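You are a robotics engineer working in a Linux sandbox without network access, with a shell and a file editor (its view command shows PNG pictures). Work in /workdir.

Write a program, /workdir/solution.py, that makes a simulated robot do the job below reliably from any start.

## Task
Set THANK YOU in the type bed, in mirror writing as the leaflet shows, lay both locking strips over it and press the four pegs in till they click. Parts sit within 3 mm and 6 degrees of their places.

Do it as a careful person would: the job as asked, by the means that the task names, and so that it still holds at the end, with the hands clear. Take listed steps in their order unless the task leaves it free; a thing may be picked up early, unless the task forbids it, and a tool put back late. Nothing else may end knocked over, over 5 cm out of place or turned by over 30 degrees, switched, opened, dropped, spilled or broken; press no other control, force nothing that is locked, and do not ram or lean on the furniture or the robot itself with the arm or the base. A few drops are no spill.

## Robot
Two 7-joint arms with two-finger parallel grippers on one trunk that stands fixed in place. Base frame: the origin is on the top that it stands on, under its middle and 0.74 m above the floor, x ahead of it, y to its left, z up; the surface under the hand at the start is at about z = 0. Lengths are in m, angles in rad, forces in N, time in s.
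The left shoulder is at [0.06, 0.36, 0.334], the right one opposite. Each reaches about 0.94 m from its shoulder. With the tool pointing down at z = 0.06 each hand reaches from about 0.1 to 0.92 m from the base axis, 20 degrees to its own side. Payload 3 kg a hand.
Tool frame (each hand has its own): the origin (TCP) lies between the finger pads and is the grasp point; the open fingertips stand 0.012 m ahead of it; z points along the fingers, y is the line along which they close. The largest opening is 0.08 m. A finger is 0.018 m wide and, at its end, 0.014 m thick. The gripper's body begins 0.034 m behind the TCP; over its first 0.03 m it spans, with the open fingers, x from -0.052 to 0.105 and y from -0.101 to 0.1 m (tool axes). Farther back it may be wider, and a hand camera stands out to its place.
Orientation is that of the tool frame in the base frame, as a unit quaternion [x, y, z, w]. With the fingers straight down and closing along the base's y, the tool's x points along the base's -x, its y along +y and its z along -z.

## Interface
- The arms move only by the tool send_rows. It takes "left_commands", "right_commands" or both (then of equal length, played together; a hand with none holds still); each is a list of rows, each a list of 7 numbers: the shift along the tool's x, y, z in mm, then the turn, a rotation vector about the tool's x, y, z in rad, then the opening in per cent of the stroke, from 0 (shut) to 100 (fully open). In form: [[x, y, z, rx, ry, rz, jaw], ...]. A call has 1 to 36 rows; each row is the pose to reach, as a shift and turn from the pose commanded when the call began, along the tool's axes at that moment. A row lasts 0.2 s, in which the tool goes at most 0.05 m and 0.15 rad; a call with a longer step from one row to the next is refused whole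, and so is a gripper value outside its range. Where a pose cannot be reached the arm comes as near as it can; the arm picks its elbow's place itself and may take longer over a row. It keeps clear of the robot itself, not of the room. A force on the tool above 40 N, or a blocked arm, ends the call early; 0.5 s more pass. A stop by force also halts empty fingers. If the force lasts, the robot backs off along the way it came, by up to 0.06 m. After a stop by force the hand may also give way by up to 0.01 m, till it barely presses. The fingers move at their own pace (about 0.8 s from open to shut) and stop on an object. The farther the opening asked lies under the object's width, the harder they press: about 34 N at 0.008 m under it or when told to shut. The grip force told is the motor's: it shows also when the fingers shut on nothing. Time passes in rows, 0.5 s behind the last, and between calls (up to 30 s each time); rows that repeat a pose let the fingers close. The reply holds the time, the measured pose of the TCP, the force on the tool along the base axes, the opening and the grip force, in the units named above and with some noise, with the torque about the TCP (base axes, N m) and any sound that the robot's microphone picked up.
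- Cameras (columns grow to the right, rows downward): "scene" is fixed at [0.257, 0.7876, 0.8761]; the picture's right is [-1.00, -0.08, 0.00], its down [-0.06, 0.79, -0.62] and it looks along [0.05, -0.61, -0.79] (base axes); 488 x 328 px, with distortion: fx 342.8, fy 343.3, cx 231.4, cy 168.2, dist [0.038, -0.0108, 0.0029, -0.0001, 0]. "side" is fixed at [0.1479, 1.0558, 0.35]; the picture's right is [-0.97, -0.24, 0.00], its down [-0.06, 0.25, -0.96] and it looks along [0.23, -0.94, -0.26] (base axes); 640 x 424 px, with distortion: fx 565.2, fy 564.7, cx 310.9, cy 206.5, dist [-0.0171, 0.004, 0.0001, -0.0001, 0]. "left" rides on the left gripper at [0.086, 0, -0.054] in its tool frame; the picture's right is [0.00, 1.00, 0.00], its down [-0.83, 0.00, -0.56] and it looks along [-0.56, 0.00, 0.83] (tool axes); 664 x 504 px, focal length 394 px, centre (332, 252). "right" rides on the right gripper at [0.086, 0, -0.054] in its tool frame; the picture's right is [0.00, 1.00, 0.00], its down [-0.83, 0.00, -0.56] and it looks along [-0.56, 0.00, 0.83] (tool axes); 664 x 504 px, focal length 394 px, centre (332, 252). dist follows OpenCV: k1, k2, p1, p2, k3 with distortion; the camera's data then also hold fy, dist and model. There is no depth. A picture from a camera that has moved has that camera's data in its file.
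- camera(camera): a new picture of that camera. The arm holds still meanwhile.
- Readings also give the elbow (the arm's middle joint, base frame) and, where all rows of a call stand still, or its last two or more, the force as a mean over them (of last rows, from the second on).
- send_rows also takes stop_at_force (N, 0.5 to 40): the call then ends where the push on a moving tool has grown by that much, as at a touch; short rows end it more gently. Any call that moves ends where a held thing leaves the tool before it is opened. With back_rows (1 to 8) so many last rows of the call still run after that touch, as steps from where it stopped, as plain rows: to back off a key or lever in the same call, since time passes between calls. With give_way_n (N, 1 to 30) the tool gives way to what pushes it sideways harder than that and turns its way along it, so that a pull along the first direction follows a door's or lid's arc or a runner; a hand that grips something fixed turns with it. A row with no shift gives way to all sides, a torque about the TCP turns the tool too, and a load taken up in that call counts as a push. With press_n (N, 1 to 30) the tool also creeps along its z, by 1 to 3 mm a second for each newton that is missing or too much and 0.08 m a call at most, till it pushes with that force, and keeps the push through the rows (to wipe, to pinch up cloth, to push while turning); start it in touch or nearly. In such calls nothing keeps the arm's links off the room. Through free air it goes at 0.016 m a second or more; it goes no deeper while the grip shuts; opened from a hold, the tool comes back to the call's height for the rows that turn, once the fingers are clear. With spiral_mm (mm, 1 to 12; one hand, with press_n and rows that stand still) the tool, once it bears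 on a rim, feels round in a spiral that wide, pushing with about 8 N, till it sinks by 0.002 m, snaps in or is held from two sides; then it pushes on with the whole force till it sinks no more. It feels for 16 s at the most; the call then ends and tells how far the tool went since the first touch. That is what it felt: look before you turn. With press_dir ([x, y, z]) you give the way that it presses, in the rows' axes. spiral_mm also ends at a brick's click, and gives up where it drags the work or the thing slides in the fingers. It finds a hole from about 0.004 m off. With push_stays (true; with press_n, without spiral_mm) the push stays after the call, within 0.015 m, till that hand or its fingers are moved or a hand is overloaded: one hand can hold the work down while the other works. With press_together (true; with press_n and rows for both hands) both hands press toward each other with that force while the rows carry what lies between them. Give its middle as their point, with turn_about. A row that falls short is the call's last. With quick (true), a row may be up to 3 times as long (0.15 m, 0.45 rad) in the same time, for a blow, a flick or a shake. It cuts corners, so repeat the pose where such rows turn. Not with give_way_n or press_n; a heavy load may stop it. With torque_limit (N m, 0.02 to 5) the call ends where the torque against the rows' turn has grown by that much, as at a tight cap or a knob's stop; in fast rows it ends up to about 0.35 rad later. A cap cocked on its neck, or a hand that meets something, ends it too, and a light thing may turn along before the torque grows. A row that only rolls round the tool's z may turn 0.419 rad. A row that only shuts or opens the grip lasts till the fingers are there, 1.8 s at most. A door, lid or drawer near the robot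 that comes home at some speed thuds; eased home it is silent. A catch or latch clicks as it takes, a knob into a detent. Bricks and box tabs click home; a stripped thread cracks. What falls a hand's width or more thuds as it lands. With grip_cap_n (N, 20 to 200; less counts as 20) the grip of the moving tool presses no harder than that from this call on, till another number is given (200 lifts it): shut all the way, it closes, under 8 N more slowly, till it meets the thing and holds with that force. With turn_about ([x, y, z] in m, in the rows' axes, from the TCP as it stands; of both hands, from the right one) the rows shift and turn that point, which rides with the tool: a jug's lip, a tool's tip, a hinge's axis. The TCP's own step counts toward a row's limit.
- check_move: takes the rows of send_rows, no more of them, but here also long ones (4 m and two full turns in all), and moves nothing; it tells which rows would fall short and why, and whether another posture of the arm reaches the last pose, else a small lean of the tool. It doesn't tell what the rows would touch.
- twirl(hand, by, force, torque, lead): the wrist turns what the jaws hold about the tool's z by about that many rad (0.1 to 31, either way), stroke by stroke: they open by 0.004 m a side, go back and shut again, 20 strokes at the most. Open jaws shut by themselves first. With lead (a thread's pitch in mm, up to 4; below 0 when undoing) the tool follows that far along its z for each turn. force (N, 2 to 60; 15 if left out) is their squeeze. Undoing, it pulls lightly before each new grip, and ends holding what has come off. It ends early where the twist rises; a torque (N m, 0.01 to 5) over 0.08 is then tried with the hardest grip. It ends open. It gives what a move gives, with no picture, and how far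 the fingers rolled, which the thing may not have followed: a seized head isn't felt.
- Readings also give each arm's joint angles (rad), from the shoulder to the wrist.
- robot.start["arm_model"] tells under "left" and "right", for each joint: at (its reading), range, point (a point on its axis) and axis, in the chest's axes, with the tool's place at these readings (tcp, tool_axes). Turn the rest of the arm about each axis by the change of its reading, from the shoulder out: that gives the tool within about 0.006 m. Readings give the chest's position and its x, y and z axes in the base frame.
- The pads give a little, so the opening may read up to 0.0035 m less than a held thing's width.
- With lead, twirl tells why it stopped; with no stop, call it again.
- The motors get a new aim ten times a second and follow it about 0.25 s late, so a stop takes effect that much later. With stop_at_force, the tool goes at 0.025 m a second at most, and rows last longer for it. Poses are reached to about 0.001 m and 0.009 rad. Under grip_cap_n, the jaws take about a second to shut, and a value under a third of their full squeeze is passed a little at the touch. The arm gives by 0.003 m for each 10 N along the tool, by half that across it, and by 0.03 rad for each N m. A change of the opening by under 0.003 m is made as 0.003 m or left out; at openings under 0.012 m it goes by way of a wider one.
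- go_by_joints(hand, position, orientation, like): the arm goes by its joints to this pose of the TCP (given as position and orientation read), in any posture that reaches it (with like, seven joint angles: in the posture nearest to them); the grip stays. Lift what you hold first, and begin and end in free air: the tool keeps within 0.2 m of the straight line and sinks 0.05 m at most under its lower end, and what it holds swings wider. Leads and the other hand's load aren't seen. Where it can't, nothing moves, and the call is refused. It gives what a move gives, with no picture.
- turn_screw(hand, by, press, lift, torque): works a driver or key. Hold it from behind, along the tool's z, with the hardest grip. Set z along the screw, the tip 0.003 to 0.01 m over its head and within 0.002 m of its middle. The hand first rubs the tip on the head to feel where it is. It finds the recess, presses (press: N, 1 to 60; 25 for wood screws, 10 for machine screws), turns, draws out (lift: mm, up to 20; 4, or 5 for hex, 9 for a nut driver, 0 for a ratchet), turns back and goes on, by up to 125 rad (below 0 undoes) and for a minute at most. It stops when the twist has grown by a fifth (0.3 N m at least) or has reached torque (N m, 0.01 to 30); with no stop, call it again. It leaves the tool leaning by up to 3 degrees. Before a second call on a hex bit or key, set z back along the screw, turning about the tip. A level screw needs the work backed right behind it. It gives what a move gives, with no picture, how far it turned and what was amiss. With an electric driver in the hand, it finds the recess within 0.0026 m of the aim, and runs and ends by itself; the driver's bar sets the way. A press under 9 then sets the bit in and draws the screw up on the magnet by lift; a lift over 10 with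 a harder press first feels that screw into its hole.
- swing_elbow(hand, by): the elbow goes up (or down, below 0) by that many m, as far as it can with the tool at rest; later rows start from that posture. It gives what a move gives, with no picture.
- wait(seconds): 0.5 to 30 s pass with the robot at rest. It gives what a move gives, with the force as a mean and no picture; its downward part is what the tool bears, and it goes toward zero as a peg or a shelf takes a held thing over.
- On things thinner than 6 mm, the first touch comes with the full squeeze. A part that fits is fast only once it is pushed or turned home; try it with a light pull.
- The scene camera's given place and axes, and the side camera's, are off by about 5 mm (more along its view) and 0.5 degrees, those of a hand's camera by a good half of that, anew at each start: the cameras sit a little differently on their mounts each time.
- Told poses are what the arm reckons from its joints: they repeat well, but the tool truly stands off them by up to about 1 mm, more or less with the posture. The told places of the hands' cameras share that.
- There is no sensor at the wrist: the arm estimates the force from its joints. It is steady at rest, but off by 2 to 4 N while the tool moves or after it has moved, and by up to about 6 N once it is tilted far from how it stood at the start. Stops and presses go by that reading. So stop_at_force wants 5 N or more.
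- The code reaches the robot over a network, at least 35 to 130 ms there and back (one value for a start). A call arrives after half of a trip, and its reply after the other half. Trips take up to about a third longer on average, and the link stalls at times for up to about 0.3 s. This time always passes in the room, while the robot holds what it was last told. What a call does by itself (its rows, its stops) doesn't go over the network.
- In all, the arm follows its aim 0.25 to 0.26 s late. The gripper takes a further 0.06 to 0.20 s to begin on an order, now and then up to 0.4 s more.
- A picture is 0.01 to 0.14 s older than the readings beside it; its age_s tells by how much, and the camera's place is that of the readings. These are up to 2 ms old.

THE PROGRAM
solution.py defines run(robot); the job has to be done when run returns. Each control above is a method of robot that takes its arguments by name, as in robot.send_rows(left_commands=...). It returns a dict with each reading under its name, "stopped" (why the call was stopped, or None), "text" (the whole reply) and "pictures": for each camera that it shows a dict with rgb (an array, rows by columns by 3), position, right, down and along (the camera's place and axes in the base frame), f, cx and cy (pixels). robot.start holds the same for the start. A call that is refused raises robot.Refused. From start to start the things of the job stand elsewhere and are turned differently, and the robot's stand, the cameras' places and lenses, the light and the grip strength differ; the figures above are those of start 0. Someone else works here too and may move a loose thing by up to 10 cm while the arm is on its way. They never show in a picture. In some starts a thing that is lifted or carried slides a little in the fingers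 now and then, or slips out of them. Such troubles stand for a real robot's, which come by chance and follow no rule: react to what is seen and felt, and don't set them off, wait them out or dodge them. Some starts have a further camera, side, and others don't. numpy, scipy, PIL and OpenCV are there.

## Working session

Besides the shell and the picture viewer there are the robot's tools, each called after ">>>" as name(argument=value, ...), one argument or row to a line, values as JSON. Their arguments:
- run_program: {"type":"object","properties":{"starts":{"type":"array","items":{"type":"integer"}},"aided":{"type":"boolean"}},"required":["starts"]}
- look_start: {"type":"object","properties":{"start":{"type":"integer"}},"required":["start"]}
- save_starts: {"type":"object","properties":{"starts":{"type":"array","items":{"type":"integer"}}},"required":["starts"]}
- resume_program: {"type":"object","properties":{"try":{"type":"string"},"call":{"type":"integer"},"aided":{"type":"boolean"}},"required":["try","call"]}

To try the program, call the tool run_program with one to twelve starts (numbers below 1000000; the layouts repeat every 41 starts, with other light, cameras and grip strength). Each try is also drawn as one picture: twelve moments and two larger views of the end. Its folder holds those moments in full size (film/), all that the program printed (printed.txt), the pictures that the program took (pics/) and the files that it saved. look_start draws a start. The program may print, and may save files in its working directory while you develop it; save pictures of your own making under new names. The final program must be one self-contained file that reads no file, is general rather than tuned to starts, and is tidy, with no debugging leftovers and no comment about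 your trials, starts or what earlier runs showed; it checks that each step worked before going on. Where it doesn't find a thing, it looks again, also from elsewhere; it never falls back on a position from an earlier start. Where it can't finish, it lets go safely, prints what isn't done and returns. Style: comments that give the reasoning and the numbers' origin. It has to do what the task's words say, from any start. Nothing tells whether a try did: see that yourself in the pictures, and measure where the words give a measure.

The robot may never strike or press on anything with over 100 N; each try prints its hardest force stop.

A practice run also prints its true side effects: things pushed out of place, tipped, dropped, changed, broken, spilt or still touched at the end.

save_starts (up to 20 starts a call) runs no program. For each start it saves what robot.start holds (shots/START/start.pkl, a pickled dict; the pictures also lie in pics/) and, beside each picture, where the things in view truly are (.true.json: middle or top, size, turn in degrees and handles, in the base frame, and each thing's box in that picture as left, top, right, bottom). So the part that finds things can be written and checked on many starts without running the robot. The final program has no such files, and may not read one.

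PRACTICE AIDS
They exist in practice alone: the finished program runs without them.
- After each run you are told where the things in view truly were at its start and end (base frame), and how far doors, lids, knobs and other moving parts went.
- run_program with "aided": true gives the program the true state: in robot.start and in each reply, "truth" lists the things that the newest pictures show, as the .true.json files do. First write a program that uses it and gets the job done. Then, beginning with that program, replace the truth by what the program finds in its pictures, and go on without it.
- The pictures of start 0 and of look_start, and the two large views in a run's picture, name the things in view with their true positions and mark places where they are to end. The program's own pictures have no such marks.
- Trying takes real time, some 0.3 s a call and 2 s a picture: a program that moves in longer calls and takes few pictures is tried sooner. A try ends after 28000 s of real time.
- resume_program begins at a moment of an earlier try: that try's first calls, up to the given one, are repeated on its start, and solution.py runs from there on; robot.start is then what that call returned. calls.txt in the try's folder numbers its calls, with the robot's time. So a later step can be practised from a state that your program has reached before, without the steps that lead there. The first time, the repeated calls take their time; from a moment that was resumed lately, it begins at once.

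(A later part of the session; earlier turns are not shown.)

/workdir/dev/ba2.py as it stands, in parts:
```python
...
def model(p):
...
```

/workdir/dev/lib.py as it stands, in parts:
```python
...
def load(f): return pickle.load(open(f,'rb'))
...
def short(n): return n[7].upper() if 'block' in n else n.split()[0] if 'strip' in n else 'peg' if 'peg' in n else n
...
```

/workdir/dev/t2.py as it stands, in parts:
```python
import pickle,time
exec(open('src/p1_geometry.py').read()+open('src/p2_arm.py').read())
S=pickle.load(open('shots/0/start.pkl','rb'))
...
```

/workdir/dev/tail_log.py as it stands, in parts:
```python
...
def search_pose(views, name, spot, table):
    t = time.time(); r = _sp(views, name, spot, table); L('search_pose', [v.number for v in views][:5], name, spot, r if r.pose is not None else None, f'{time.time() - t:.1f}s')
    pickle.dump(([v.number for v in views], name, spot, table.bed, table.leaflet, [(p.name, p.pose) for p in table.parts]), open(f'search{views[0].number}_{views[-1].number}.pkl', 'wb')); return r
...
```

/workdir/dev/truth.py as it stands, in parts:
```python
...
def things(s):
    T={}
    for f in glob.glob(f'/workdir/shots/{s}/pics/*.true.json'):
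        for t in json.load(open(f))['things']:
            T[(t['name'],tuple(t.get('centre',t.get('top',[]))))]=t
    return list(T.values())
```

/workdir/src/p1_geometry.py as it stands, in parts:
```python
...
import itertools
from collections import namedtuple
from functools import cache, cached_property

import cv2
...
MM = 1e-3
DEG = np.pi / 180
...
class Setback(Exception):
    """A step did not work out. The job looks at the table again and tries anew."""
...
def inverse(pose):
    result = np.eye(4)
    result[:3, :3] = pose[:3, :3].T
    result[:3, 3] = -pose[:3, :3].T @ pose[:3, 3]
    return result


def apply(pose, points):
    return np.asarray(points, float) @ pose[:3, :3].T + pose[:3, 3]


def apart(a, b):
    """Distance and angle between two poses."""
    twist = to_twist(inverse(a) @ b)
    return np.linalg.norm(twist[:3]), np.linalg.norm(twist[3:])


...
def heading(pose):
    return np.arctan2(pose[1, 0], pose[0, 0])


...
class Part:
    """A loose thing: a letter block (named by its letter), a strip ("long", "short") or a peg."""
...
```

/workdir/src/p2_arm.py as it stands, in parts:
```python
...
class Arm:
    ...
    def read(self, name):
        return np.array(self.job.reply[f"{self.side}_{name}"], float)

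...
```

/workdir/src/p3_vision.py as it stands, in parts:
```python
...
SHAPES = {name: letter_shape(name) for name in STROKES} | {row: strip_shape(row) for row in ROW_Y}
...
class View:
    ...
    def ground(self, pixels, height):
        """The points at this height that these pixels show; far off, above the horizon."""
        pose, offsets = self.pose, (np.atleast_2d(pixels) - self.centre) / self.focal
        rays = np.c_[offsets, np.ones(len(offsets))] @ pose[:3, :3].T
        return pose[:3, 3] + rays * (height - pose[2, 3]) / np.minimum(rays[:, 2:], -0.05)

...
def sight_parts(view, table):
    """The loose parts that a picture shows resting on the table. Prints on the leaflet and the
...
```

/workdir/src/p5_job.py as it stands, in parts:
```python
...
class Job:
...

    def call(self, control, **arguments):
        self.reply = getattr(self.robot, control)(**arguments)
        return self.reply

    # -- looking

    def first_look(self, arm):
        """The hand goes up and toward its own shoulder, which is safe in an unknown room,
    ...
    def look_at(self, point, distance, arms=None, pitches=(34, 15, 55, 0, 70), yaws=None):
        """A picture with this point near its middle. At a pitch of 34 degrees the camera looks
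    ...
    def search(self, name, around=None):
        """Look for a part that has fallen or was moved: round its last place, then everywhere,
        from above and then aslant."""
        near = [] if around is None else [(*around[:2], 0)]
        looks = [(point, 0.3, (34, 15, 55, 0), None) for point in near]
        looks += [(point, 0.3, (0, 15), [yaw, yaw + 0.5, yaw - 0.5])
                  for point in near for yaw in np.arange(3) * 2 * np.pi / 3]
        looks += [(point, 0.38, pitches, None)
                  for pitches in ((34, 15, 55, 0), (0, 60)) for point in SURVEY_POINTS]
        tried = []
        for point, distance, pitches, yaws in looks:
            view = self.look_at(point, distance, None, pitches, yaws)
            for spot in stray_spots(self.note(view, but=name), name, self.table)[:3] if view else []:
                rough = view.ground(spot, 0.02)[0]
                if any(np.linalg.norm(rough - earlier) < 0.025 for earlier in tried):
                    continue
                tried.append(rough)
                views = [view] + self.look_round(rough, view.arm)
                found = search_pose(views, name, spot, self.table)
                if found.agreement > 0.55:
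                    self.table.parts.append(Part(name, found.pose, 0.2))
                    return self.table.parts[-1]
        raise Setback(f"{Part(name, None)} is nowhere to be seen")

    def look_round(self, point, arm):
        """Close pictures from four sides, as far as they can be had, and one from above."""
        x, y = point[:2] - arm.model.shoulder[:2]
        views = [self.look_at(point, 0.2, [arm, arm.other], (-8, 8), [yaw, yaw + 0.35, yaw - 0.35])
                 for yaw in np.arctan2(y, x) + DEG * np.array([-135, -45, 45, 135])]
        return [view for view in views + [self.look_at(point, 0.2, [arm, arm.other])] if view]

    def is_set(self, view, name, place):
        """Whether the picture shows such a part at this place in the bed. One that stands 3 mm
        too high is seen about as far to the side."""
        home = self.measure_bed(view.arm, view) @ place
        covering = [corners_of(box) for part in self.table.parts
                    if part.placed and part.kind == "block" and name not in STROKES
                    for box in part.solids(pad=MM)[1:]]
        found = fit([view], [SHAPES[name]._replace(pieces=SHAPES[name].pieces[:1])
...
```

```bash
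cd /workdir && sed -n 300,330p src/p3_vision.py; cat dev/lib.py dev/tail_log.py dev/tail_save.py dev/resume.py dev/build.py dev/truth.py; ls runs; ls shots | head -50 | tr '\n' ' '
```

```text
def best_fit(fits):
    return max(fits, key=lambda fit: fit.agreement, default=Fit(None, 0.0, 0))


def fit_bed_near(view, bed):
    """The rows of pockets have many false fits, so several starts are tried."""
    starts = ((0, 0), (-0.01, 0), (0.01, 0), (0, -0.01), (0, 0.01))
    return best_fit(fit([view], BED_SHAPES, bed @ shift(x, y), reach=8 * MM) for x, y in starts)


def calibrate(arm, views, bed):
    """The camera's mount (off by some 3 mm and 0.3 degrees) and the bed's pose, together."""
    def placing(numbers, view):
        return (inverse(view.told @ arm.mount @ from_twist(numbers[:6]))
                @ bed @ from_twist(numbers[6:]))

    def misses(numbers):
        return np.concatenate([numbers / spread] + [
            (view.pixels(apply(placing(numbers, view), sockets)) - seen).ravel() / 2
            for view, seen in sightings])

    # First so that the bed lies where each picture alone has it, then edge by edge.
    spread = np.array([4 * MM] * 3 + [0.008] * 3 + [0.01, 0.01, 0.3 * MM, 0.001, 0.001, 0.05])
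    sockets = np.array([place[:3, 3] for place in PEG_PLACES])
    sightings = [(view, view.project(apply(fit_bed_near(view, bed).pose, sockets)))
                 for view in views]
    rough = least_squares(misses, np.zeros(12), x_scale=spread, loss="soft_l1").x
    fine, agreement, seen = adjust(views, BED_SHAPES, lambda more, view: placing(rough + more, view),
                                   spread, 3 * MM)
    arm.mount = arm.mount @ from_twist((rough + fine)[:6])
    return Fit(bed @ from_twist((rough + fine)[6:]), agreement, seen)
import glob,pickle,sys,json,time
exec(compile(''.join(open(f).read() for f in sorted(glob.glob('/workdir/src/p*.py'))),'SRC','exec'))
np.set_printoptions(precision=3,suppress=True,linewidth=170)
def load(f): return pickle.load(open(f,'rb'))
class R0:
    def __init__(s,start): s.start=load(f'/workdir/shots/{start%41}/start.pkl')
def views_of(run,start,job=None,sel=None):
    job=job or Job(R0(start)); out=[]
    for f in sorted(glob.glob(run+'/v*.pkl')):
        if sel and int(f[-7:-4]) not in sel: continue
        P=load(f); job.reply=P['read']; v=View(P,job.arms[P['cam']=='right']); v.P=P; v.f=f; out.append(v)
    return job,out
def draw(view,items,scale=1):
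    im=cv2.resize(np.ascontiguousarray(view.P['rgb'][...,::-1]),None,fx=scale,fy=scale,interpolation=cv2.INTER_CUBIC)
    h=cv2.resize(view.hidden.astype(np.uint8),None,fx=scale,fy=scale,interpolation=0)
    cv2.drawContours(im,cv2.findContours(h,cv2.RETR_LIST,cv2.CHAIN_APPROX_NONE)[0],-1,(255,255,0),1)
    for shapes,pose,label in items:
        loc=inverse(view.pose)@pose
        for sh in shapes:
            p,n=outline(view,sh.pieces,loc)
            for u in (view.pixels(apply(loc,p))+0.5)*scale-0.5: cv2.circle(im,tuple(np.round(np.clip(u,-1e4,1e4)).astype(int)),0 if scale<2 else 1,(255,0,0),-1)
        u=np.clip((view.project(pose[:3,3])*scale),-1e4,1e4).astype(int)
        if label: cv2.putText(im,label,(u[0]+10,u[1]+22),0,0.45,(255,0,0),1)
    return im
def sheet(ims,cols,out='pics/m.png'):
    h=max(i.shape[0] for i in ims); w=max(i.shape[1] for i in ims)
    ims=[np.pad(i,((0,h-i.shape[0]),(0,w-i.shape[1]),(0,0))) for i in ims]
    while len(ims)%cols: ims.append(ims[0]*0)
    cv2.imwrite('/workdir/'+out,np.vstack([np.hstack(ims[k:k+cols]) for k in range(0,len(ims),cols)]))
def short(n): return n[7].upper() if 'block' in n else n.split()[0] if 'strip' in n else 'peg' if 'peg' in n else n
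def prepared(run,s):
    job,V=views_of(run,s)
    job.table.bed=bed=best_fit(find_bed(v) for v in V[:4]).pose; ag=[]
    for arm in job.arms:
        vs=[v for v in V if v.arm is arm and v.clear(v.project(bed[:3,3])) and v.distance(bed[:3,3])>0.2]
        if vs: c=calibrate(arm,vs,bed); ag.append((len(vs),round(float(c.agreement),2))); arm.bed=c.pose
    job.table.leaflet=find_leaflet(V[:2],bed).pose
    return job,V,ag
def compare(v,S):
    """rows: name, status, errors"""
    out=[]; used=set()
    for t in v.P['truth']:
        n=short(t['name'])
        if n not in SHAPES: continue
        c=np.array(t['centre']); top=c+[0,0,0.018*(n in STROKES)]
        mid=lambda s:apply(s.pose,[0,0,0])[:2]
        near=[k for k,s in enumerate(S) if np.linalg.norm(mid(s)-c[:2])<0.015]
        if not near:
            L=t['size'][0]/2 if n in ROW_Y else 0.012; a=t['yaw']*DEG
            pts=[top+L*np.array([np.cos(a),np.sin(a),0])*k+0.013*j*np.array([-np.sin(a),np.cos(a),0]) for k in(-1,0,1) for j in(-1,1)]
            if v.clear(v.project(pts)).all(): out.append((n,'MISS',round(v.distance(c),2),0,0,0,c))
            continue
        s=S[near[0]]; used.add(near[0])
        if n=='peg': z=s.pose[:3,2]; dy=wrap(2*(np.arctan2(z[1],z[0])-t['yaw']*DEG))/2
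        else:
            dy=wrap(heading(s.pose)-t['yaw']*DEG)
            if n in HALF_TURN_ALIKE: dy=wrap(2*dy)/2
        out.append((n,'ok' if s.name==n else 'WRONG '+s.name,round(s.distance,2),round(float(s.agreement),2),round(float(np.linalg.norm(mid(s)-c[:2])*1000),1),round(float(dy/DEG),1),c))
    for k,s in enumerate(S):
        if k not in used: out.append((s.name,'FALSE',round(s.distance,2),round(float(s.agreement),2),0,0,s.pose[:3,3]))
    return out
def saved(run,ks,start=None):
    """views with the mount they had"""
    start=int(run.split('start')[-1]); out=[]
    for k in ks:
        job,(v,)=views_of(run,start,sel=[k]); v.arm.mount=v.P['mount']; v.number=k; out.append(v)
    return out
def crop(v,items,centre,size=0.03,out=300,text=''):
    c=v.project(centre); r=size*v.focal/v.distance(centre); sc=out/(2*r)
    M=np.array([[sc,0,-(c[0]-r)*sc],[0,sc,-(c[1]-r)*sc]])
    im=cv2.warpAffine(np.ascontiguousarray(v.P['rgb'][...,::-1]),M,(out,out),flags=cv2.INTER_CUBIC)
    h=cv2.warpAffine(v.hidden.astype(np.uint8),M,(out,out),flags=0)
    cv2.drawContours(im,cv2.findContours(h,cv2.RETR_LIST,cv2.CHAIN_APPROX_NONE)[0],-1,(255,255,0),1)
    for shapes,pose in items:
        loc=inverse(v.pose)@pose
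        for sh in shapes:
            p,n,e,f=find_edges(v,sh,loc,2,v.hidden)
            u=v.pixels(apply(loc,p)); miss=abs(((u-e)*n).sum(1))
            for a,m,ff in zip(u@M[:,:2].T+M[:,2],miss,f): cv2.circle(im,tuple(np.round(a).astype(int)),1,(255,0,0) if ff and m<max(1,0.35e-3*v.focal/v.distance(centre)) else (0,255,255),-1)
    cv2.putText(im,text,(3,14),0,0.5,(255,255,255),1)
    return im
import functools, traceback
np.set_printoptions(precision=1, suppress=True, linewidth=200)
_log = open('log.txt', 'w', buffering=1); _depth = [0]; _calls = [0]; _J = [None]
def _fmt(a):
    if isinstance(a, np.ndarray) and a.shape == (4, 4):
        return f"<{a[:3, 3] * 1000} {np.degrees(Rotation.from_matrix(a[:3, :3]).as_euler('ZXY'))}>"
    if isinstance(a, Part): return f"{a.name}{_fmt(a.pose)}"
    if isinstance(a, Arm): return a.side
    if isinstance(a, View): return f"view{a.number}"
    if isinstance(a, Fit): return f"Fit({_fmt(a.pose)} {a.agreement:.2f} {a.seen})"
    if isinstance(a, Grasp): return f"Grasp({a.hold} w{a.width * 1000:.0f} {_fmt(a.tool)})"
    if isinstance(a, (list, tuple)): return '(' + ', '.join(_fmt(x) for x in a[:5]) + ')'
    if isinstance(a, np.ndarray) and a.size > 6: return 'array'
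    if isinstance(a, float): return f"{a:.4g}"
    if isinstance(a, (Job, Planner)): return ''
    return str(a)
def L(*a): print('  ' * _depth[0] + ' '.join(map(_fmt, a)), file=_log)
def _snap(job):
    T = job.table; P = T.parts
    pickle.dump(dict(parts=[(p.name, p.pose, p.seen_from, p.placed) for p in P], bed=T.bed, leaflet=T.leaflet, rack=T.rack,
        arms=[(a.mount, a.bed, P.index(a.held) if a.held else None, a.grasp and tuple(a.grasp), a.in_hand, a.opening) for a in job.arms]), open(f'state{_calls[0]}.pkl', 'wb'))
def _restore(job, S):
    T = job.table; T.bed, T.leaflet, T.rack = S['bed'], S['leaflet'], S['rack']
    for n, pose, d, pl in S['parts']: T.parts.append(Part(n, pose, d)); T.parts[-1].placed = pl
    for a, (a.mount, a.bed, h, g, a.in_hand, a.opening) in zip(job.arms, S['arms']):
        a.held = None if h is None else T.parts[h]; a.grasp = g and Grasp(*g)
def _trace(cls, name):
    f = getattr(cls, name)
    @functools.wraps(f)
    def g(*a, **k):
        if cls is Job and name in ('bring', 'search', 'pick', 'set_part', 'hand_over', 'put_down', 'inspect'): _snap(a[0])
        L(f'#{_calls[0]}', name, *a); _depth[0] += 1; TAG[0] = name; t = time.time()
        try:
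            r = f(*a, **k)
            if r is not None: L('->', r, f'{time.time() - t:.1f}s' if cls is Planner else '')
            return r
        except BaseException as e:
            L('!!', type(e).__name__, e); raise
        finally: _depth[0] -= 1
    setattr(cls, name, g)
for _n in [n for n in vars(Job) if not n.startswith('_') and n not in ('call', 'note', 'look_at', 'do', 'first_look', 'measure_bed', 'measure_held', 'look_round')]: _trace(Job, _n)
for _n in ('picking', 'resting', 'meeting'): _trace(Planner, _n)
for _n in ('park', 'grip'): _trace(Arm, _n)
_fit = fit
def fit(views, shapes, pose, *a, **k):
    r = _fit(views, shapes, pose, *a, **k)
    if sys._getframe(1).f_code.co_name in vars(Job):
        L('fit', views, shapes[0].colour, 'moved', (r.pose[:3, 3] - pose[:3, 3]) * 1000, np.degrees(to_twist(inverse(pose) @ r.pose)[3:]), f'{r.agreement:.2f}', r.seen)
    return r
_mh = Job.measure_held
def _measure_held(self, arm, view, **k):
    r = _mh(self, arm, view, **k); L('   in hand off grasp', to_twist(arm.in_hand @ arm.grasp.tool) * [1e3, 1e3, 1e3, 57.3, 57.3, 57.3]); return r
Job.measure_held = _measure_held
_sp = search_pose
def search_pose(views, name, spot, table):
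    t = time.time(); r = _sp(views, name, spot, table); L('search_pose', [v.number for v in views][:5], name, spot, r if r.pose is not None else None, f'{time.time() - t:.1f}s')
    pickle.dump(([v.number for v in views], name, spot, table.bed, table.leaflet, [(p.name, p.pose) for p in table.parts]), open(f'search{views[0].number}_{views[-1].number}.pkl', 'wb')); return r
class _Spy:
    def __init__(s, r): s._r = r
    def __getattr__(s, n):
        v = getattr(s._r, n)
        if n in ('start', 'Refused'): return v
        def g(**k):
            _calls[0] += 1
            r = v(**k)
            side = 'left' if 'left_commands' in k or k.get('hand') == 'left' else 'right'
            opts = {a: b for a, b in k.items() if a in ('press_n', 'spiral_mm', 'stop_at_force')}
            odd = {a: b for a, b in r.items() if any(w in a for w in ('sound', 'heard', 'first touch', 'microphone'))}
            if n == 'check_move':
                if not getattr(s, '_seen', 0) or 'row' in r['text']: L(f'#{_calls[0]} check', r['text'][:200]); s._seen = 1
            elif n != 'camera' and (opts or r['stopped'] or odd or n != 'send_rows'):
                L(f'#{_calls[0]} t{r["time_s"]}', n, side, opts, np.array(r[side + '_position']) * 1000, 'F', np.array(r[side + '_contact_force']), f"w{r[side + '_grip_width'] * 1000:.1f}", (r['stopped'] or '').replace('; the commanded pose is now the measured one', ''), odd or '')
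            return r
        return g
_run = run
_MODEL = None
def run(robot):
    if 'arm_model' not in robot.start: robot.start['arm_model'] = pickle.loads(_MODEL)
    try: _run(_Spy(robot))
    except Exception: traceback.print_exc(file=_log); traceback.print_exc(limit=-2)
    L('END calls', _calls[0])
import pickle, time, sys
_look = Arm.look
_count = [0]
TAG = ['']
def look(self):
    r = self.job.robot.camera(camera=self.side)
    P = dict(r["pictures"][self.side]); P['read'] = {k: v for k, v in self.job.reply.items() if k not in ('pictures', 'truth', 'text', 'arm_model')}
    P['truth'] = r.get('truth'); P['cam'] = self.side; P['tag'] = TAG[0]; P['mount'] = self.mount.copy()
    P['held'] = self.held and (self.held.name, self.in_hand); P['bed'] = self.bed
    self.job.truth = r.get('truth')
    _count[0] += 1
    pickle.dump(P, open('v%03d.pkl' % _count[0], 'wb'))
    v = View(r["pictures"][self.side], self); v.number = _count[0]
    return v
Arm.look = look
import sys,base64,subprocess
# resume.py try call [tails]: builds solution.py that restores the job's state of that moment
t,c=sys.argv[1:3]
b=base64.b64encode(open(f'/workdir/runs/{t}/state{c}.pkl','rb').read()).decode()
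open('/tmp/tail_state.py','w').write(f"""import base64
def _fwp(self):
    _restore(self, pickle.loads(base64.b64decode('{b}')))
    Job.survey = lambda self, views=(): setattr(Job, 'survey', _survey)
_survey = Job.survey
Job.find_work_place = _fwp
_calls[0] = {c}
""")
subprocess.run(['python','/workdir/dev/build.py','/workdir/dev/tail_save.py','/workdir/dev/tail_log.py','/tmp/tail_state.py']+sys.argv[3:])
import sys,glob
# build.py [tail ...]
src=''.join(open(f).read() for f in sorted(glob.glob('/workdir/src/p*.py')))
for t in sys.argv[1:]: src+='\n\n'+open(t).read()
open('/workdir/solution.py','w').write(src)
import json,glob,numpy as np
def things(s):
    T={}
    for f in glob.glob(f'/workdir/shots/{s}/pics/*.true.json'):
        for t in json.load(open(f))['things']:
            T[(t['name'],tuple(t.get('centre',t.get('top',[]))))]=t
    return list(T.values())
002_start1
005_start0
006_start0
007_start0
008_start0
009_start1
009_start19
010_start12
010_start19
010_start2
010_start21
010_start3
010_start5
010_start6
010_start9
011_start21
012_start0
013_start0
014_start0
015_start0
015_start1
016_start1
0 1 10 101 11 12 13 14 15 16 17 18 19 2 20 21 22 23 24 25 26 27 28 29 3 30 31 32 33 34 35 36 37 38 39 4 40 41 42 5 6 60 7 8 9 
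```

View /workdir/start0/pics/000_scene.png

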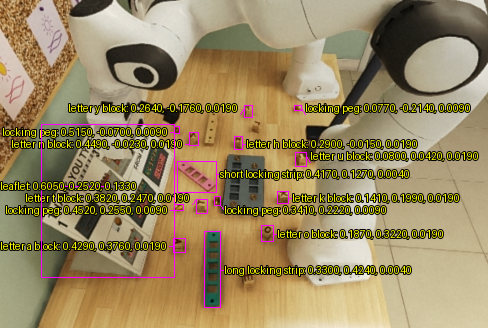

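```bash
cd /workdir && python dev/build.py dev/tail_save.py dev/tail_log.py
```

```text
(no output)
```

>>> run_program(
  starts=[3],
)

```text
start 3: the program ran to its end; ended at 125 s after 53 calls; force stops 0; side effects: none; picture: runs/017_start3/film.png
truly, at the start (base frame, m): letter t block middle [0.132, 0.198, 0.019], turned 36.0 degrees; letter h block middle [0.171, -0.214, 0.019], turned 91.0 degrees; letter a block middle [0.191, -0.018, 0.019], turned 76.0 degrees; letter n block middle [0.21, -0.159, 0.019], turned -136.0 degrees; letter k block middle [0.241, 0.293, 0.019], turned 40.0 degrees; long locking strip middle [0.392, 0.332, 0.004], turned -83.0 degrees; letter y block middle [0.144, 0.084, 0.019], turned -85.0 degrees; letter o block middle [0.314, 0.415, 0.019], turned -120.0 degrees; letter u block middle [0.391, -0.214, 0.019], turned 33.0 degrees; short locking strip middle [0.38, 0.129, 0.004], turned -113.0 degrees; locking peg middle [0.359, -0.092, 0.009], turned 17.0 degrees; locking peg middle [0.452, 0.004, 0.009], turned 102.0 degrees; locking peg middle [0.26, -0.043, 0.009], turned -46.0 degrees; locking peg middle [0.466, 0.109, 0.009], turned -75.0 degrees; leaflet middle [0.597, 0.212, 0.133], turned -91.0 degrees; letter l block middle [0.23, -0.095, 0.019], turned -110.0 degrees
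truly, at the end (base frame, m): letter t block middle [0.15, 0.249, 0.019], turned 33.0 degrees; letter h block middle [0.171, -0.214, 0.019], turned 91.0 degrees; letter a block middle [0.191, -0.018, 0.019], turned 76.0 degrees; letter n block middle [0.21, -0.159, 0.019], turned -136.0 degrees; letter k block middle [0.241, 0.293, 0.019], turned 40.0 degrees; long locking strip middle [0.392, 0.332, 0.004], turned -83.0 degrees; letter y block middle [0.144, 0.084, 0.019], turned -85.0 degrees; letter o block middle [0.314, 0.415, 0.019], turned -120.0 degrees; letter u block middle [0.391, -0.214, 0.019], turned 33.0 degrees; short locking strip middle [0.38, 0.129, 0.004], turned -113.0 degrees; locking peg middle [0.359, -0.092, 0.009], turned 17.0 degrees; locking peg middle [0.452, 0.004, 0.009], turned 102.0 degrees; locking peg middle [0.26, -0.043, 0.009], turned -46.0 degrees; locking peg middle [0.466, 0.109, 0.009], turned -75.0 degrees; letter e block middle [0.235, 0.46, 0.019], turned -75.0 degrees; letter l block middle [0.23, -0.095, 0.019], turned -110.0 degrees
Traceback (most recent call last):
Refused: it found no way there; nothing moved
```

```bash
cd /workdir && cat > dev/lg.sh <<'E'
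#!/bin/bash
grep -vE "fit \(|picking $|-> True|send_rows .*stop_at_force': (8|10)\} .*w[0-9.]*  $" runs/$1/log.txt | cut -c1-${2:-190}
E
chmod +x dev/lg.sh; dev/lg.sh 017_start3 | tail -60
```

```text
#38 bring  T <[60. 29. 12.] [-0.  0.  0.]>
  #38 pick  T<[134.  198.2   0. ] [35.1  0.   0. ]> <[60. 29. 12.] [-0.  0.  0.]>
      -> (right, Grasp(top w20 <[ 0.  0. 30.] [ 90.   0. 180.]>)) 0.0s
    #39 t87.4 go_by_joints right {} [ 329.1 -549.   418.3] F [0.2 1.4 0.3] w80.0  
    #42 measure  view14 T<[134.  198.2   0. ] [35.1  0.   0. ]>
      !! Lost block T is no longer where it was
    !! Lost block T is no longer where it was
  #42 search  T [0.1 0.2 0. ]
    #42 park right array
    #46 park left array
    !! Refused it found no way there; nothing moved
  !! Refused it found no way there; nothing moved
Traceback (most recent call last):
  File "solution.py", line 1927, in run
    try: _run(_Spy(robot))
         ~~~~^^^^^^^^^^^^^
  File "solution.py", line 1827, in run
    Job(robot).do()
    ~~~~~~~~~~~~~^^
  File "solution.py", line 1819, in do
    self.bring(name, place)
    ~~~~~~~~~~^^^^^^^^^^^^^
  File "solution.py", line 1882, in g
    r = f(*a, **k)
  File "solution.py", line 1799, in bring
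    loose = [self.search(name, around)]
             ~~~~~~~~~~~^^^^^^^^^^^^^^
  File "solution.py", line 1882, in g
    r = f(*a, **k)
  File "solution.py", line 1613, in search
    views = [view] + self.look_round(rough, view.arm)
                     ~~~~~~~~~~~~~~~^^^^^^^^^^^^^^^^^
  File "solution.py", line 1625, in look_round
    return [view for view in views + [self.look_at(point, 0.2, [arm, arm.other])] if view]
                                      ~~~~~~~~~~~~^^^^^^^^^^^^^^^^^^^^^^^^^^^^^^
  File "solution.py", line 1535, in look_at
    arm.travel(tool, keep_free=sight + [0, 0, 0, 0.04])
    ~~~~~~~~~~^^^^^^^^^^^^^^^^^^^^^^^^^^^^^^^^^^^^^^^^^
  File "solution.py", line 624, in travel
    self.right_elbow()
    ~~~~~~~~~~~~~~~~^^
  File "solution.py", line 676, in right_elbow
    self.job.call("go_by_joints", hand=self.side, like=upright.tolist(),
    ~~~~~~~~~~~~~^^^^^^^^^^^^^^^^^^^^^^^^^^^^^^^^^^^^^^^^^^^^^^^^^^^^^^^
  File "solution.py", line 1497, in call
    self.reply = getattr(self.robot, control)(**arguments)
                 ~~~~~~~~~~~~~~~~~~~~~~~~~~~~^^^^^^^^^^^^^
  File "solution.py", line 1913, in g
    r = v(**k)
Refused: it found no way there; nothing moved
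END calls 53
```

```bash
cd /workdir && python - <<'E'
import re
p='src/p5_job.py'; s=open(p).read()
s=s.replace('''    def call(self, control, **arguments):
        self.reply = getattr(self.robot, control)(**arguments)
        return self.reply
''','''    def call(self, control, **arguments):
        try:
            self.reply = getattr(self.robot, control)(**arguments)
        except self.robot.Refused as refusal:
            raise Setback(f"the robot refused a move: {refusal}") from refusal
        return self.reply
''')
s=s.replace('''                tried.append(rough)
                views = [view] + self.look_round(rough, view.arm)
                found = search_pose(views, name, spot, self.table)
                if found.agreement > 0.55:
                    self.table.parts.append(Part(name, found.pose, 0.2))
                    return self.table.parts[-1]
        raise Setback(f"{Part(name, None)} is nowhere to be seen")

    def look_round(self, point, arm):
        """Close pictures from four sides, as far as they can be had, and one from above."""
        x, y = point[:2] - arm.model.shoulder[:2]
        views = [self.look_at(point, 0.2, [arm, arm.other], (-8, 8), [yaw, yaw + 0.35, yaw - 0.35])
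                 for yaw in np.arctan2(y, x) + DEG * np.array([-135, -45, 45, 135])]
        return [view for view in views + [self.look_at(point, 0.2, [arm, arm.other])] if view]
''','''                tried.append(rough)
                pose = self.examine(name, view, spot)
                if pose is not None:
                    self.table.parts.append(Part(name, pose, 0.2))
                    return self.table.parts[-1]
        raise Setback(f"{Part(name, None)} is nowhere to be seen")

    def examine(self, name, view, spot):
        """The pose of the part that a picture seems to show at this pixel, or None."""
        point, arms = view.ground(spot, 0.02)[0], [view.arm, view.arm.other]
        views = [view, self.look_at(point, 0.18, arms)]
        # Two pictures agree on its place only if it rests on the table as they take it to.
        plain = [sighting.pose for each in views if each for sighting in sight_parts(each, self.table)
                 if sighting.name == name and np.linalg.norm(sighting.pose[:3, 3] - point) < 0.035]
        if len(plain) == 2 and apart(*plain)[0] < 3 * MM:
            return plain[1]
        x, y = point[:2] - view.arm.model.shoulder[:2]
        views += [self.look_at(point, 0.2, arms, (-8, 8), [yaw, yaw + 0.35, yaw - 0.35])
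                  for yaw in np.arctan2(y, x) + DEG * np.array([-135, -45, 45, 135])]
        found = search_pose([each for each in views if each], name, spot, self.table)
        return found.pose if found.agreement > 0.55 else None
''')
open(p,'w').write(s)
p='src/p2_arm.py'; s=open(p).read()
s=s.replace('''            self.job.call("go_by_joints", hand=self.side, like=upright.tolist(),
                          position=self.read("position").tolist(),
                          orientation=self.read("orientation").tolist())
''','''            with suppress(Setback):   # if the robot finds no way, the elbow stays as it is
                self.job.call("go_by_joints", hand=self.side, like=upright.tolist(),
                              position=self.read("position").tolist(),
                              orientation=self.read("orientation").tolist())
''')
open(p,'w').write(s)
p='src/p1_geometry.py'; s=open(p).read()
s=s.replace("from collections import namedtuple\n","from collections import namedtuple\nfrom contextlib import suppress\n")
open(p,'w').write(s)
E
python dev/build.py dev/tail_save.py dev/tail_log.py
```

```text
(no output)
```

>>> run_program(
  starts=[3],
)

```text
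start 3: the program ran to its end; ended at 115 s after 61 calls; force stops 0; side effects: gw type t is still touched; picture: runs/018_start3/film.png
truly, at the start (base frame, m): letter t block middle [0.132, 0.198, 0.019], turned 36.0 degrees; letter h block middle [0.171, -0.214, 0.019], turned 91.0 degrees; letter a block middle [0.191, -0.018, 0.019], turned 76.0 degrees; letter n block middle [0.21, -0.159, 0.019], turned -136.0 degrees; letter k block middle [0.241, 0.293, 0.019], turned 40.0 degrees; long locking strip middle [0.392, 0.332, 0.004], turned -83.0 degrees; letter y block middle [0.144, 0.084, 0.019], turned -85.0 degrees; letter o block middle [0.314, 0.415, 0.019], turned -120.0 degrees; letter u block middle [0.391, -0.214, 0.019], turned 33.0 degrees; short locking strip middle [0.38, 0.129, 0.004], turned -113.0 degrees; locking peg middle [0.359, -0.092, 0.009], turned 17.0 degrees; locking peg middle [0.452, 0.004, 0.009], turned 102.0 degrees; locking peg middle [0.26, -0.043, 0.009], turned -46.0 degrees; locking peg middle [0.466, 0.109, 0.009], turned -75.0 degrees; leaflet middle [0.597, 0.212, 0.133], turned -91.0 degrees; letter l block middle [0.23, -0.095, 0.019], turned -110.0 degrees
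truly, at the end (base frame, m): letter t block middle [0.121, 0.183, 0.07], turned -40.0 degrees; letter h block middle [0.171, -0.214, 0.019], turned 91.0 degrees; letter a block middle [0.191, -0.018, 0.019], turned 76.0 degrees; letter n block middle [0.21, -0.159, 0.019], turned -136.0 degrees; letter k block middle [0.241, 0.293, 0.019], turned 40.0 degrees; long locking strip middle [0.392, 0.332, 0.004], turned -83.0 degrees; letter y block middle [0.144, 0.084, 0.019], turned -85.0 degrees; letter o block middle [0.314, 0.415, 0.019], turned -120.0 degrees; letter u block middle [0.391, -0.214, 0.019], turned 33.0 degrees; short locking strip middle [0.38, 0.129, 0.004], turned -113.0 degrees; locking peg middle [0.359, -0.092, 0.009], turned 17.0 degrees; locking peg middle [0.452, 0.004, 0.009], turned 102.0 degrees; locking peg middle [0.26, -0.043, 0.009], turned -46.0 degrees; locking peg middle [0.466, 0.109, 0.009], turned -75.0 degrees; letter l block middle [0.23, -0.095, 0.019], turned -110.0 degrees; letter e block middle [0.235, 0.46, 0.019], turned -75.0 degrees
Not done: block T is not in its place (the right hand did not get there: it fell short)
```

```bash
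cd /workdir && dev/lg.sh 018_start3 | head -50; tail -15 runs/018_start3/calls.txt | cut -c1-250
```

```text
#0 find_work_place 
  #5 t11.3 go_by_joints left {} [398.7 382.6 419.7] F [0.9 0.8 1.7] w80.0  
  #9 park left array
    #10 t18.9 go_by_joints left {} [260.9 121.1 133. ] F [0.  0.6 0.5] w80.0  
  #18 t38.5 go_by_joints right {} [261.5 151.5 136.2] F [ 1.1 -0.6 -1.9] w80.0  
  -> (view1, view2, view3, view4, view5) 
#21 survey  (view1, view2, view3, view4, view5)
  #29 t61.3 go_by_joints left {} [173.4 670.1 419.5] F [-0.1  0.2 -0.2] w80.0  
  #29 park right array
    #30 t63.3 go_by_joints right {} [ 472.3 -105.7  285.9] F [ 1.6  0.7 -0.8] w80.0  
  #35 t76.3 go_by_joints left {} [473.1 104.6 284.6] F [ 1.3 -1.2 -0.7] w80.0  
#39 bring  T <[60. 29. 12.] [-0.  0.  0.]>
  #39 pick  T<[134.1 198.2   0. ] [35.  0.  0.]> <[60. 29. 12.] [-0.  0.  0.]>
      -> (right, Grasp(top w20 <[ 0.  0. 30.] [ 90.   0. 180.]>)) 0.0s
    #40 t87.3 go_by_joints right {} [ 330.6 -548.8  419.8] F [0.2 0.7 0.7] w80.0  
    #43 measure  view14 T<[134.1 198.2   0. ] [35.  0.  0.]>
      -> (right, Grasp(top w20 <[ 0.  0. 30.] [ 90.   0. 180.]>)) 0.0s
    #44 check every row is in reach
    #49 grip right T<[133.8 197.    0. ] [35.2  0.   0. ]> Grasp(top w20 <[ 0.  0. 30.] [ 90.   0. 180.]>) <[-0.6 -0.6 30. ] [ 89.6  -0.5 179.9]>
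    -> right 
  #51 put_down  right <[60. 29. 12.] [-0.  0.  0.]>
    #51 resting  right
      -> <[120.3 180.1   0. ] [-45.2   0.    0. ]> 0.1s
    !! Setback the right hand did not get there: it fell short
  #52 put_down  right <[60. 29. 12.] [-0.  0.  0.]>
    #52 resting  right
      -> <[120.3 180.1   0. ] [-45.2   0.    0. ]> 0.0s
    !! Setback the right hand did not get there: it fell short
  #53 put_down  right <[60. 29. 12.] [-0.  0.  0.]>
    #53 resting  right
      -> <[120.3 180.1   0. ] [-45.2   0.    0. ]> 0.0s
    !! Setback the right hand did not get there: it fell short
  #54 put_down  right <[60. 29. 12.] [-0.  0.  0.]>
    #54 resting  right
      -> <[120.3 180.1   0. ] [-45.2   0.    0. ]> 0.0s
    !! Setback the right hand did not get there: it fell short
  #55 put_down  right <[60. 29. 12.] [-0.  0.  0.]>
    #55 resting  right
      -> <[120.3 180.1   0. ] [-45.2   0.    0. ]> 0.0s
    !! Setback the right hand did not get there: it fell short
  #56 put_down  right <[60. 29. 12.] [-0.  0.  0.]>
    #56 resting  right
      -> <[120.3 180.1   0. ] [-45.2   0.    0. ]> 0.0s
    !! Setback the right hand did not get there: it fell short
  #57 put_down  right <[60. 29. 12.] [-0.  0.  0.]>
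    #57 resting  right
      -> <[120.3 180.1   0. ] [-45.2   0.    0. ]> 0.0s
    !! Setback the right hand did not get there: it fell short
  #58 put_down  right <[60. 29. 12.] [-0.  0.  0.]>
    #58 resting  right
47 100.5 s send_rows
48 101.5 s send_rows
49 102.4 s send_rows
50 103.7 s send_rows
51 105.2 s send_rows
52 108.0 s send_rows
53 108.8 s send_rows
54 109.6 s send_rows
55 110.3 s send_rows
56 111.1 s send_rows
57 111.9 s send_rows
58 112.7 s send_rows
59 113.4 s send_rows
60 114.2 s send_rows
61 115.0 s send_rows
```

View /workdir/runs/018_start3/film.png

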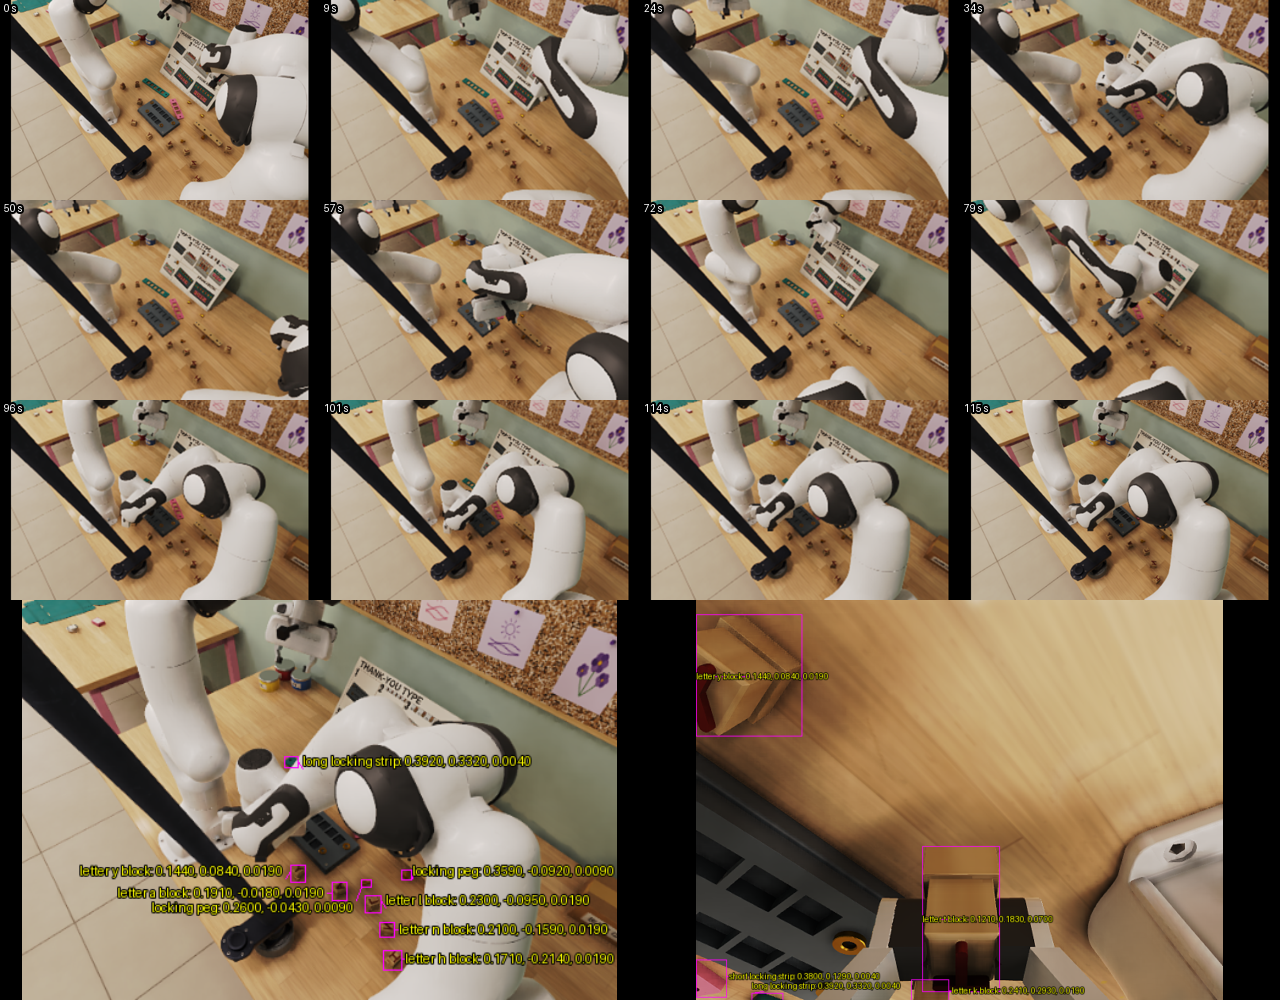

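```bash
cd /workdir && cat > dev/t9.py <<'E'
exec(open('dev/lib.py').read()); exec(open('dev/truth.py').read())
B=load('dev/beds.pkl')
P=[];Q=[]
for s in range(41):
    bed,leaf=B[s]; T=things(s)
    names=sorted(short(t['name']) for t in T)
    for t in T:
        if short(t['name']) in SHAPES:
            P.append((*apply(inverse(leaf),t['centre'])[:2],s)); Q.append((*apply(inverse(bed),t['centre'])[:2],s))
    print(s,bed[:2,3],round(heading(bed)/DEG),(inverse(bed)@leaf)[:2,3],len(names),''.join(n[0] for n in names))
P=np.array(P);Q=np.array(Q)
print('leaf frame',P.min(0),P.max(0)); print('bed frame',Q.min(0),Q.max(0))
print(P[np.argsort(-P[:,1])[:12]])
E
python dev/t9.py; cat dev/beds.py | head -30; python -c "
exec(open('dev/truth.py').read())
for t in things(0): print(t)" | cut -c1-260 | head -20
```

```text
0 [0.26 0.2 ] -90 [-0.054  0.249] 16 AHKNOTUYcllpppps
1 [0.31 0.2 ] -90 [0.    0.258] 16 AEHKNOTUYllpppps
2 [0.26 0.05] -90 [0.002 0.248] 16 AHKLNOTUYllpppps
3 [0.26 0.15] -90 [-0.064  0.241] 16 AHKLNOTUYllpppps
4 [0.31 0.2 ] -90 [0.    0.258] 16 AHKLNOTUYllpppps
5 [0.31 0.1 ] -90 [0.011 0.258] 16 AHKNOTUYcllpppps
6 [ 0.31 -0.05] -90 [-0.022  0.254] 16 AHKLNOTUYllpppps
7 [0.31 0.1 ] -90 [0.    0.258] 16 AEHKNOTUYllpppps
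8 [0.31 0.05] -90 [0.01  0.253] 16 AHKLNOTUYllpppps
9 [0.31 0.  ] -90 [0.001 0.26 ] 16 AHKLNOTUYllpppps
10 [0.26 0.15] -90 [0.    0.257] 16 AEHKNOTUYllpppps
11 [0.31 0.1 ] -90 [0.003 0.259] 16 AHKNOTUYcllpppps
12 [0.31 0.1 ] -90 [-0.089  0.247] 16 AEHKNOTUYllpppps
13 [ 0.31 -0.05] -90 [0.007 0.251] 16 AHKLNOTUYllpppps
14 [0.31 0.1 ] -90 [0.    0.258] 16 AEHKNOTUYllpppps
15 [0.31 0.1 ] -90 [-0.014  0.248] 16 AHKNOTUYcllpppps
16 [0.31 0.1 ] -90 [0.    0.258] 16 AEHKNOTUYllpppps
17 [0.31 0.1 ] -90 [0.    0.258] 16 AEHKNOTUYllpppps
18 [0.31 0.2 ] -90 [0.    0.258] 16 AEHKNOTUYllpppps
19 [0.288 0.13 ] -135 [0.067 0.22 ] 16 AEHKNOTUYllpppps
20 [0.31 0.1 ] -90 [-0.017  0.245] 16 AHKLNOTUYllpppps
21 [0.26 0.  ] -90 [0.038 0.246] 16 AHKNOTUYcllpppps
22 [0.31 0.2 ] -90 [0.005 0.246] 16 AHKLNOTUYllpppps
23 [0.31 0.1 ] -90 [0.    0.259] 16 AHKNOTUYcllpppps
24 [0.26 0.1 ] -90 [0.    0.257] 16 AHKLNOTUYllpppps
25 [0.31 0.05] -90 [0.142 0.244] 16 AHKLNOTUYllpppps
26 [0.31 0.  ] -90 [0.026 0.259] 16 AHKLNOTUYllpppps
27 [0.31 0.05] -90 [0.    0.258] 16 AHKNOTUYcllpppps
28 [0.31 0.  ] -90 [0.022 0.251] 16 AEHKNOTUYllpppps
29 [0.31 0.1 ] -90 [-0.01   0.233] 16 AEHKNOTUYllpppps
30 [0.31 0.1 ] -90 [0.032 0.253] 16 AHKLNOTUYllpppps
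31 [0.31 0.  ] -90 [0.01  0.257] 16 AHKLNOTUYllpppps
32 [ 0.31 -0.05] -90 [0.    0.258] 16 AHKLNOTUYllpppps
33 [0.31 0.  ] -90 [-0.008  0.256] 16 AEHKNOTUYllpppps
34 [0.26 0.  ] -90 [0.019 0.253] 16 AHKLNTUYcllpppps
35 [0.26 0.05] -90 [0.02  0.257] 16 AHKLNOTUYllpppps
36 [0.31 0.2 ] -90 [-0.    0.25] 16 AEHKLNOTUYlpppps
37 [0.31 0.  ] -90 [0.021 0.254] 16 AHKLNOTUYllpppps
38 [ 0.31 -0.05] -90 [0.047 0.249] 16 AEHKNOTUYllpppps
39 [0.31 0.25] -90 [0.05  0.258] 16 AEHKNOTUYllpppps
40 [0.31 0.1 ] -90 [0.    0.258] 16 AEHKNOTUYllpppps
leaf frame [-0.444 -0.491  0.   ] [ 0.507  0.048 40.   ]
bed frame [-0.415 -0.234  0.   ] [ 0.47   0.306 40.   ]
[[ 0.257  0.048 17.   ]
 [ 0.263  0.038 20.   ]
 [ 0.247  0.031 35.   ]
 [ 0.255  0.029 14.   ]
 [-0.31   0.027 38.   ]
 [ 0.332  0.02  15.   ]
 [ 0.285  0.019  6.   ]
 [ 0.324  0.012  0.   ]
 [ 0.355  0.01  11.   ]
 [-0.263  0.008 37.   ]
 [ 0.346  0.006 12.   ]
 [ 0.304  0.005 28.   ]]
exec(open('dev/lib.py').read())
sys.path.insert(0,'dev'); from truth import things
class FA:
    mount=np.eye(4); pose=shift(z=-5); width=0.08
    def fingers(s): return []
out={}
for s in range(41):
    job=Job(R0(s)); P=job.robot.start['pictures']
    V=[View(P[a.side],a) for a in job.arms]+[View(P[c],FA()) for c in ('scene','side') if c in P]
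    T=things(s); lf=[t for t in T if t['name']=='leaflet']
    pts=np.array([t['centre'] for t in T if t['name']!='leaflet'])
    C=[flat(x,y,-np.pi/2) for x in (0.26,0.31) for y in np.arange(-0.1,0.26,0.05)] if s!=19 else [flat(0.288,0.13,-135*DEG)]
    grid=np.array([(x,y,BED_TOP) for x in np.linspace(-.1,.1,12) for y in np.linspace(-.055,.055,7)])
    def sc(b):
        if (abs(apply(inverse(b),pts)[:,:2])<[0.12,0.072]).all(1).any(): return -1e9
        t=0
        for v in V:
            px=v.project(apply(b,grid)); c=v.sample(v.rgb,px[None])[0]; ok=v.clear(px)
            t+=(ok*(((colour(c,'wood')<0.1)&(c.mean(1)<130))*1.0-2*(colour(c,'wood')>0.2))).sum()
        return t
    S=[sc(b) for b in C]; b=C[int(np.argmax(S))]
    leaf=flat(*lf[0]['centre'][:2],lf[0]['yaw']*DEG)@shift(y=-0.0965) if lf else b@shift(y=0.25)
    out[s]=(b,leaf)
    print(s,b[:2,3],np.sort(S)[::-1][:2].clip(-99,999),[(inverse(b)@shift(*t['centre']))[:2,3].round(2) for t in T if 'carton' in t['name']],end=' | ')
pickle.dump(out,open('dev/beds.pkl','wb'))
{'name': 'letter t block', 'centre': [0.382, 0.247, 0.019], 'size': [0.024, 0.028, 0.037], 'yaw': -94.0, 'tilt': 0, 'foot_top_z': [0.0, 0.037]}
{'name': 'letter h block', 'centre': [0.29, -0.015, 0.019], 'size': [0.024, 0.028, 0.037], 'yaw': 174.0, 'tilt': 0, 'foot_top_z': [0.0, 0.037]}
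{'name': 'letter a block', 'centre': [0.429, 0.376, 0.019], 'size': [0.024, 0.028, 0.037], 'yaw': 89.0, 'tilt': 0, 'foot_top_z': [0.0, 0.037], 'box': [416, 0, 452, 14]}
{'name': 'letter n block', 'centre': [0.449, -0.023, 0.019], 'size': [0.024, 0.028, 0.037], 'yaw': 23.0, 'tilt': 0, 'foot_top_z': [0.0, 0.037]}
{'name': 'letter k block', 'centre': [0.141, 0.199, 0.019], 'size': [0.024, 0.028, 0.037], 'yaw': -81.0, 'tilt': 0, 'foot_top_z': [0.0, 0.037]}
{'name': 'long locking strip', 'centre': [0.33, 0.424, 0.004], 'size': [0.204, 0.038, 0.008], 'yaw': 95.0, 'tilt': 0, 'foot_top_z': [0.0, 0.008]}
{'name': 'letter y block', 'centre': [0.264, -0.176, 0.019], 'size': [0.024, 0.028, 0.037], 'yaw': -162.0, 'tilt': 0, 'foot_top_z': [0.0, 0.037]}
{'name': 'letter o block', 'centre': [0.187, 0.322, 0.019], 'size': [0.024, 0.028, 0.037], 'yaw': -32.0, 'tilt': 0, 'foot_top_z': [0.0, 0.037]}
{'name': 'letter u block', 'centre': [0.08, 0.042, 0.019], 'size': [0.024, 0.028, 0.037], 'yaw': 19.0, 'tilt': 0, 'foot_top_z': [0.0, 0.037]}
{'name': 'short locking strip', 'centre': [0.417, 0.127, 0.004], 'size': [0.144, 0.038, 0.008], 'yaw': -38.0, 'tilt': 0, 'foot_top_z': [0.0, 0.008], 'box': [86, 0, 159, 69]}
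{'name': 'locking peg', 'centre': [0.452, 0.255, 0.009], 'size': [0.018, 0.018, 0.024], 'yaw': 30.0, 'tilt': 90, 'foot_top_z': [0.0, 0.018], 'box': [277, 9, 303, 43]}
{'name': 'locking peg', 'centre': [0.341, 0.222, 0.009], 'size': [0.018, 0.018, 0.024], 'yaw': 92.0, 'tilt': 90, 'foot_top_z': [0.0, 0.018]}
{'name': 'locking peg', 'centre': [0.077, -0.214, 0.009], 'size': [0.018, 0.018, 0.024], 'yaw': 158.0, 'tilt': 90, 'foot_top_z': [0.0, 0.018]}
{'name': 'locking peg', 'centre': [0.515, -0.07, 0.009], 'size': [0.018, 0.018, 0.024], 'yaw': -60.0, 'tilt': 90, 'foot_top_z': [0.0, 0.018]}
{'name': 'leaflet', 'centre': [0.605, 0.252, 0.133], 'size': [0.42, 0.193, 0.265], 'yaw': -91.0, 'tilt': 0, 'foot_top_z': [0.0, 0.265], 'box': [0, 91, 590, 441]}
{'name': 'carton of blank cards', 'centre': [0.64, -0.47, 0.035], 'size': [0.16, 0.115, 0.07], 'yaw': -83.0, 'tilt': 0, 'foot_top_z': [0.0, 0.07]}
```

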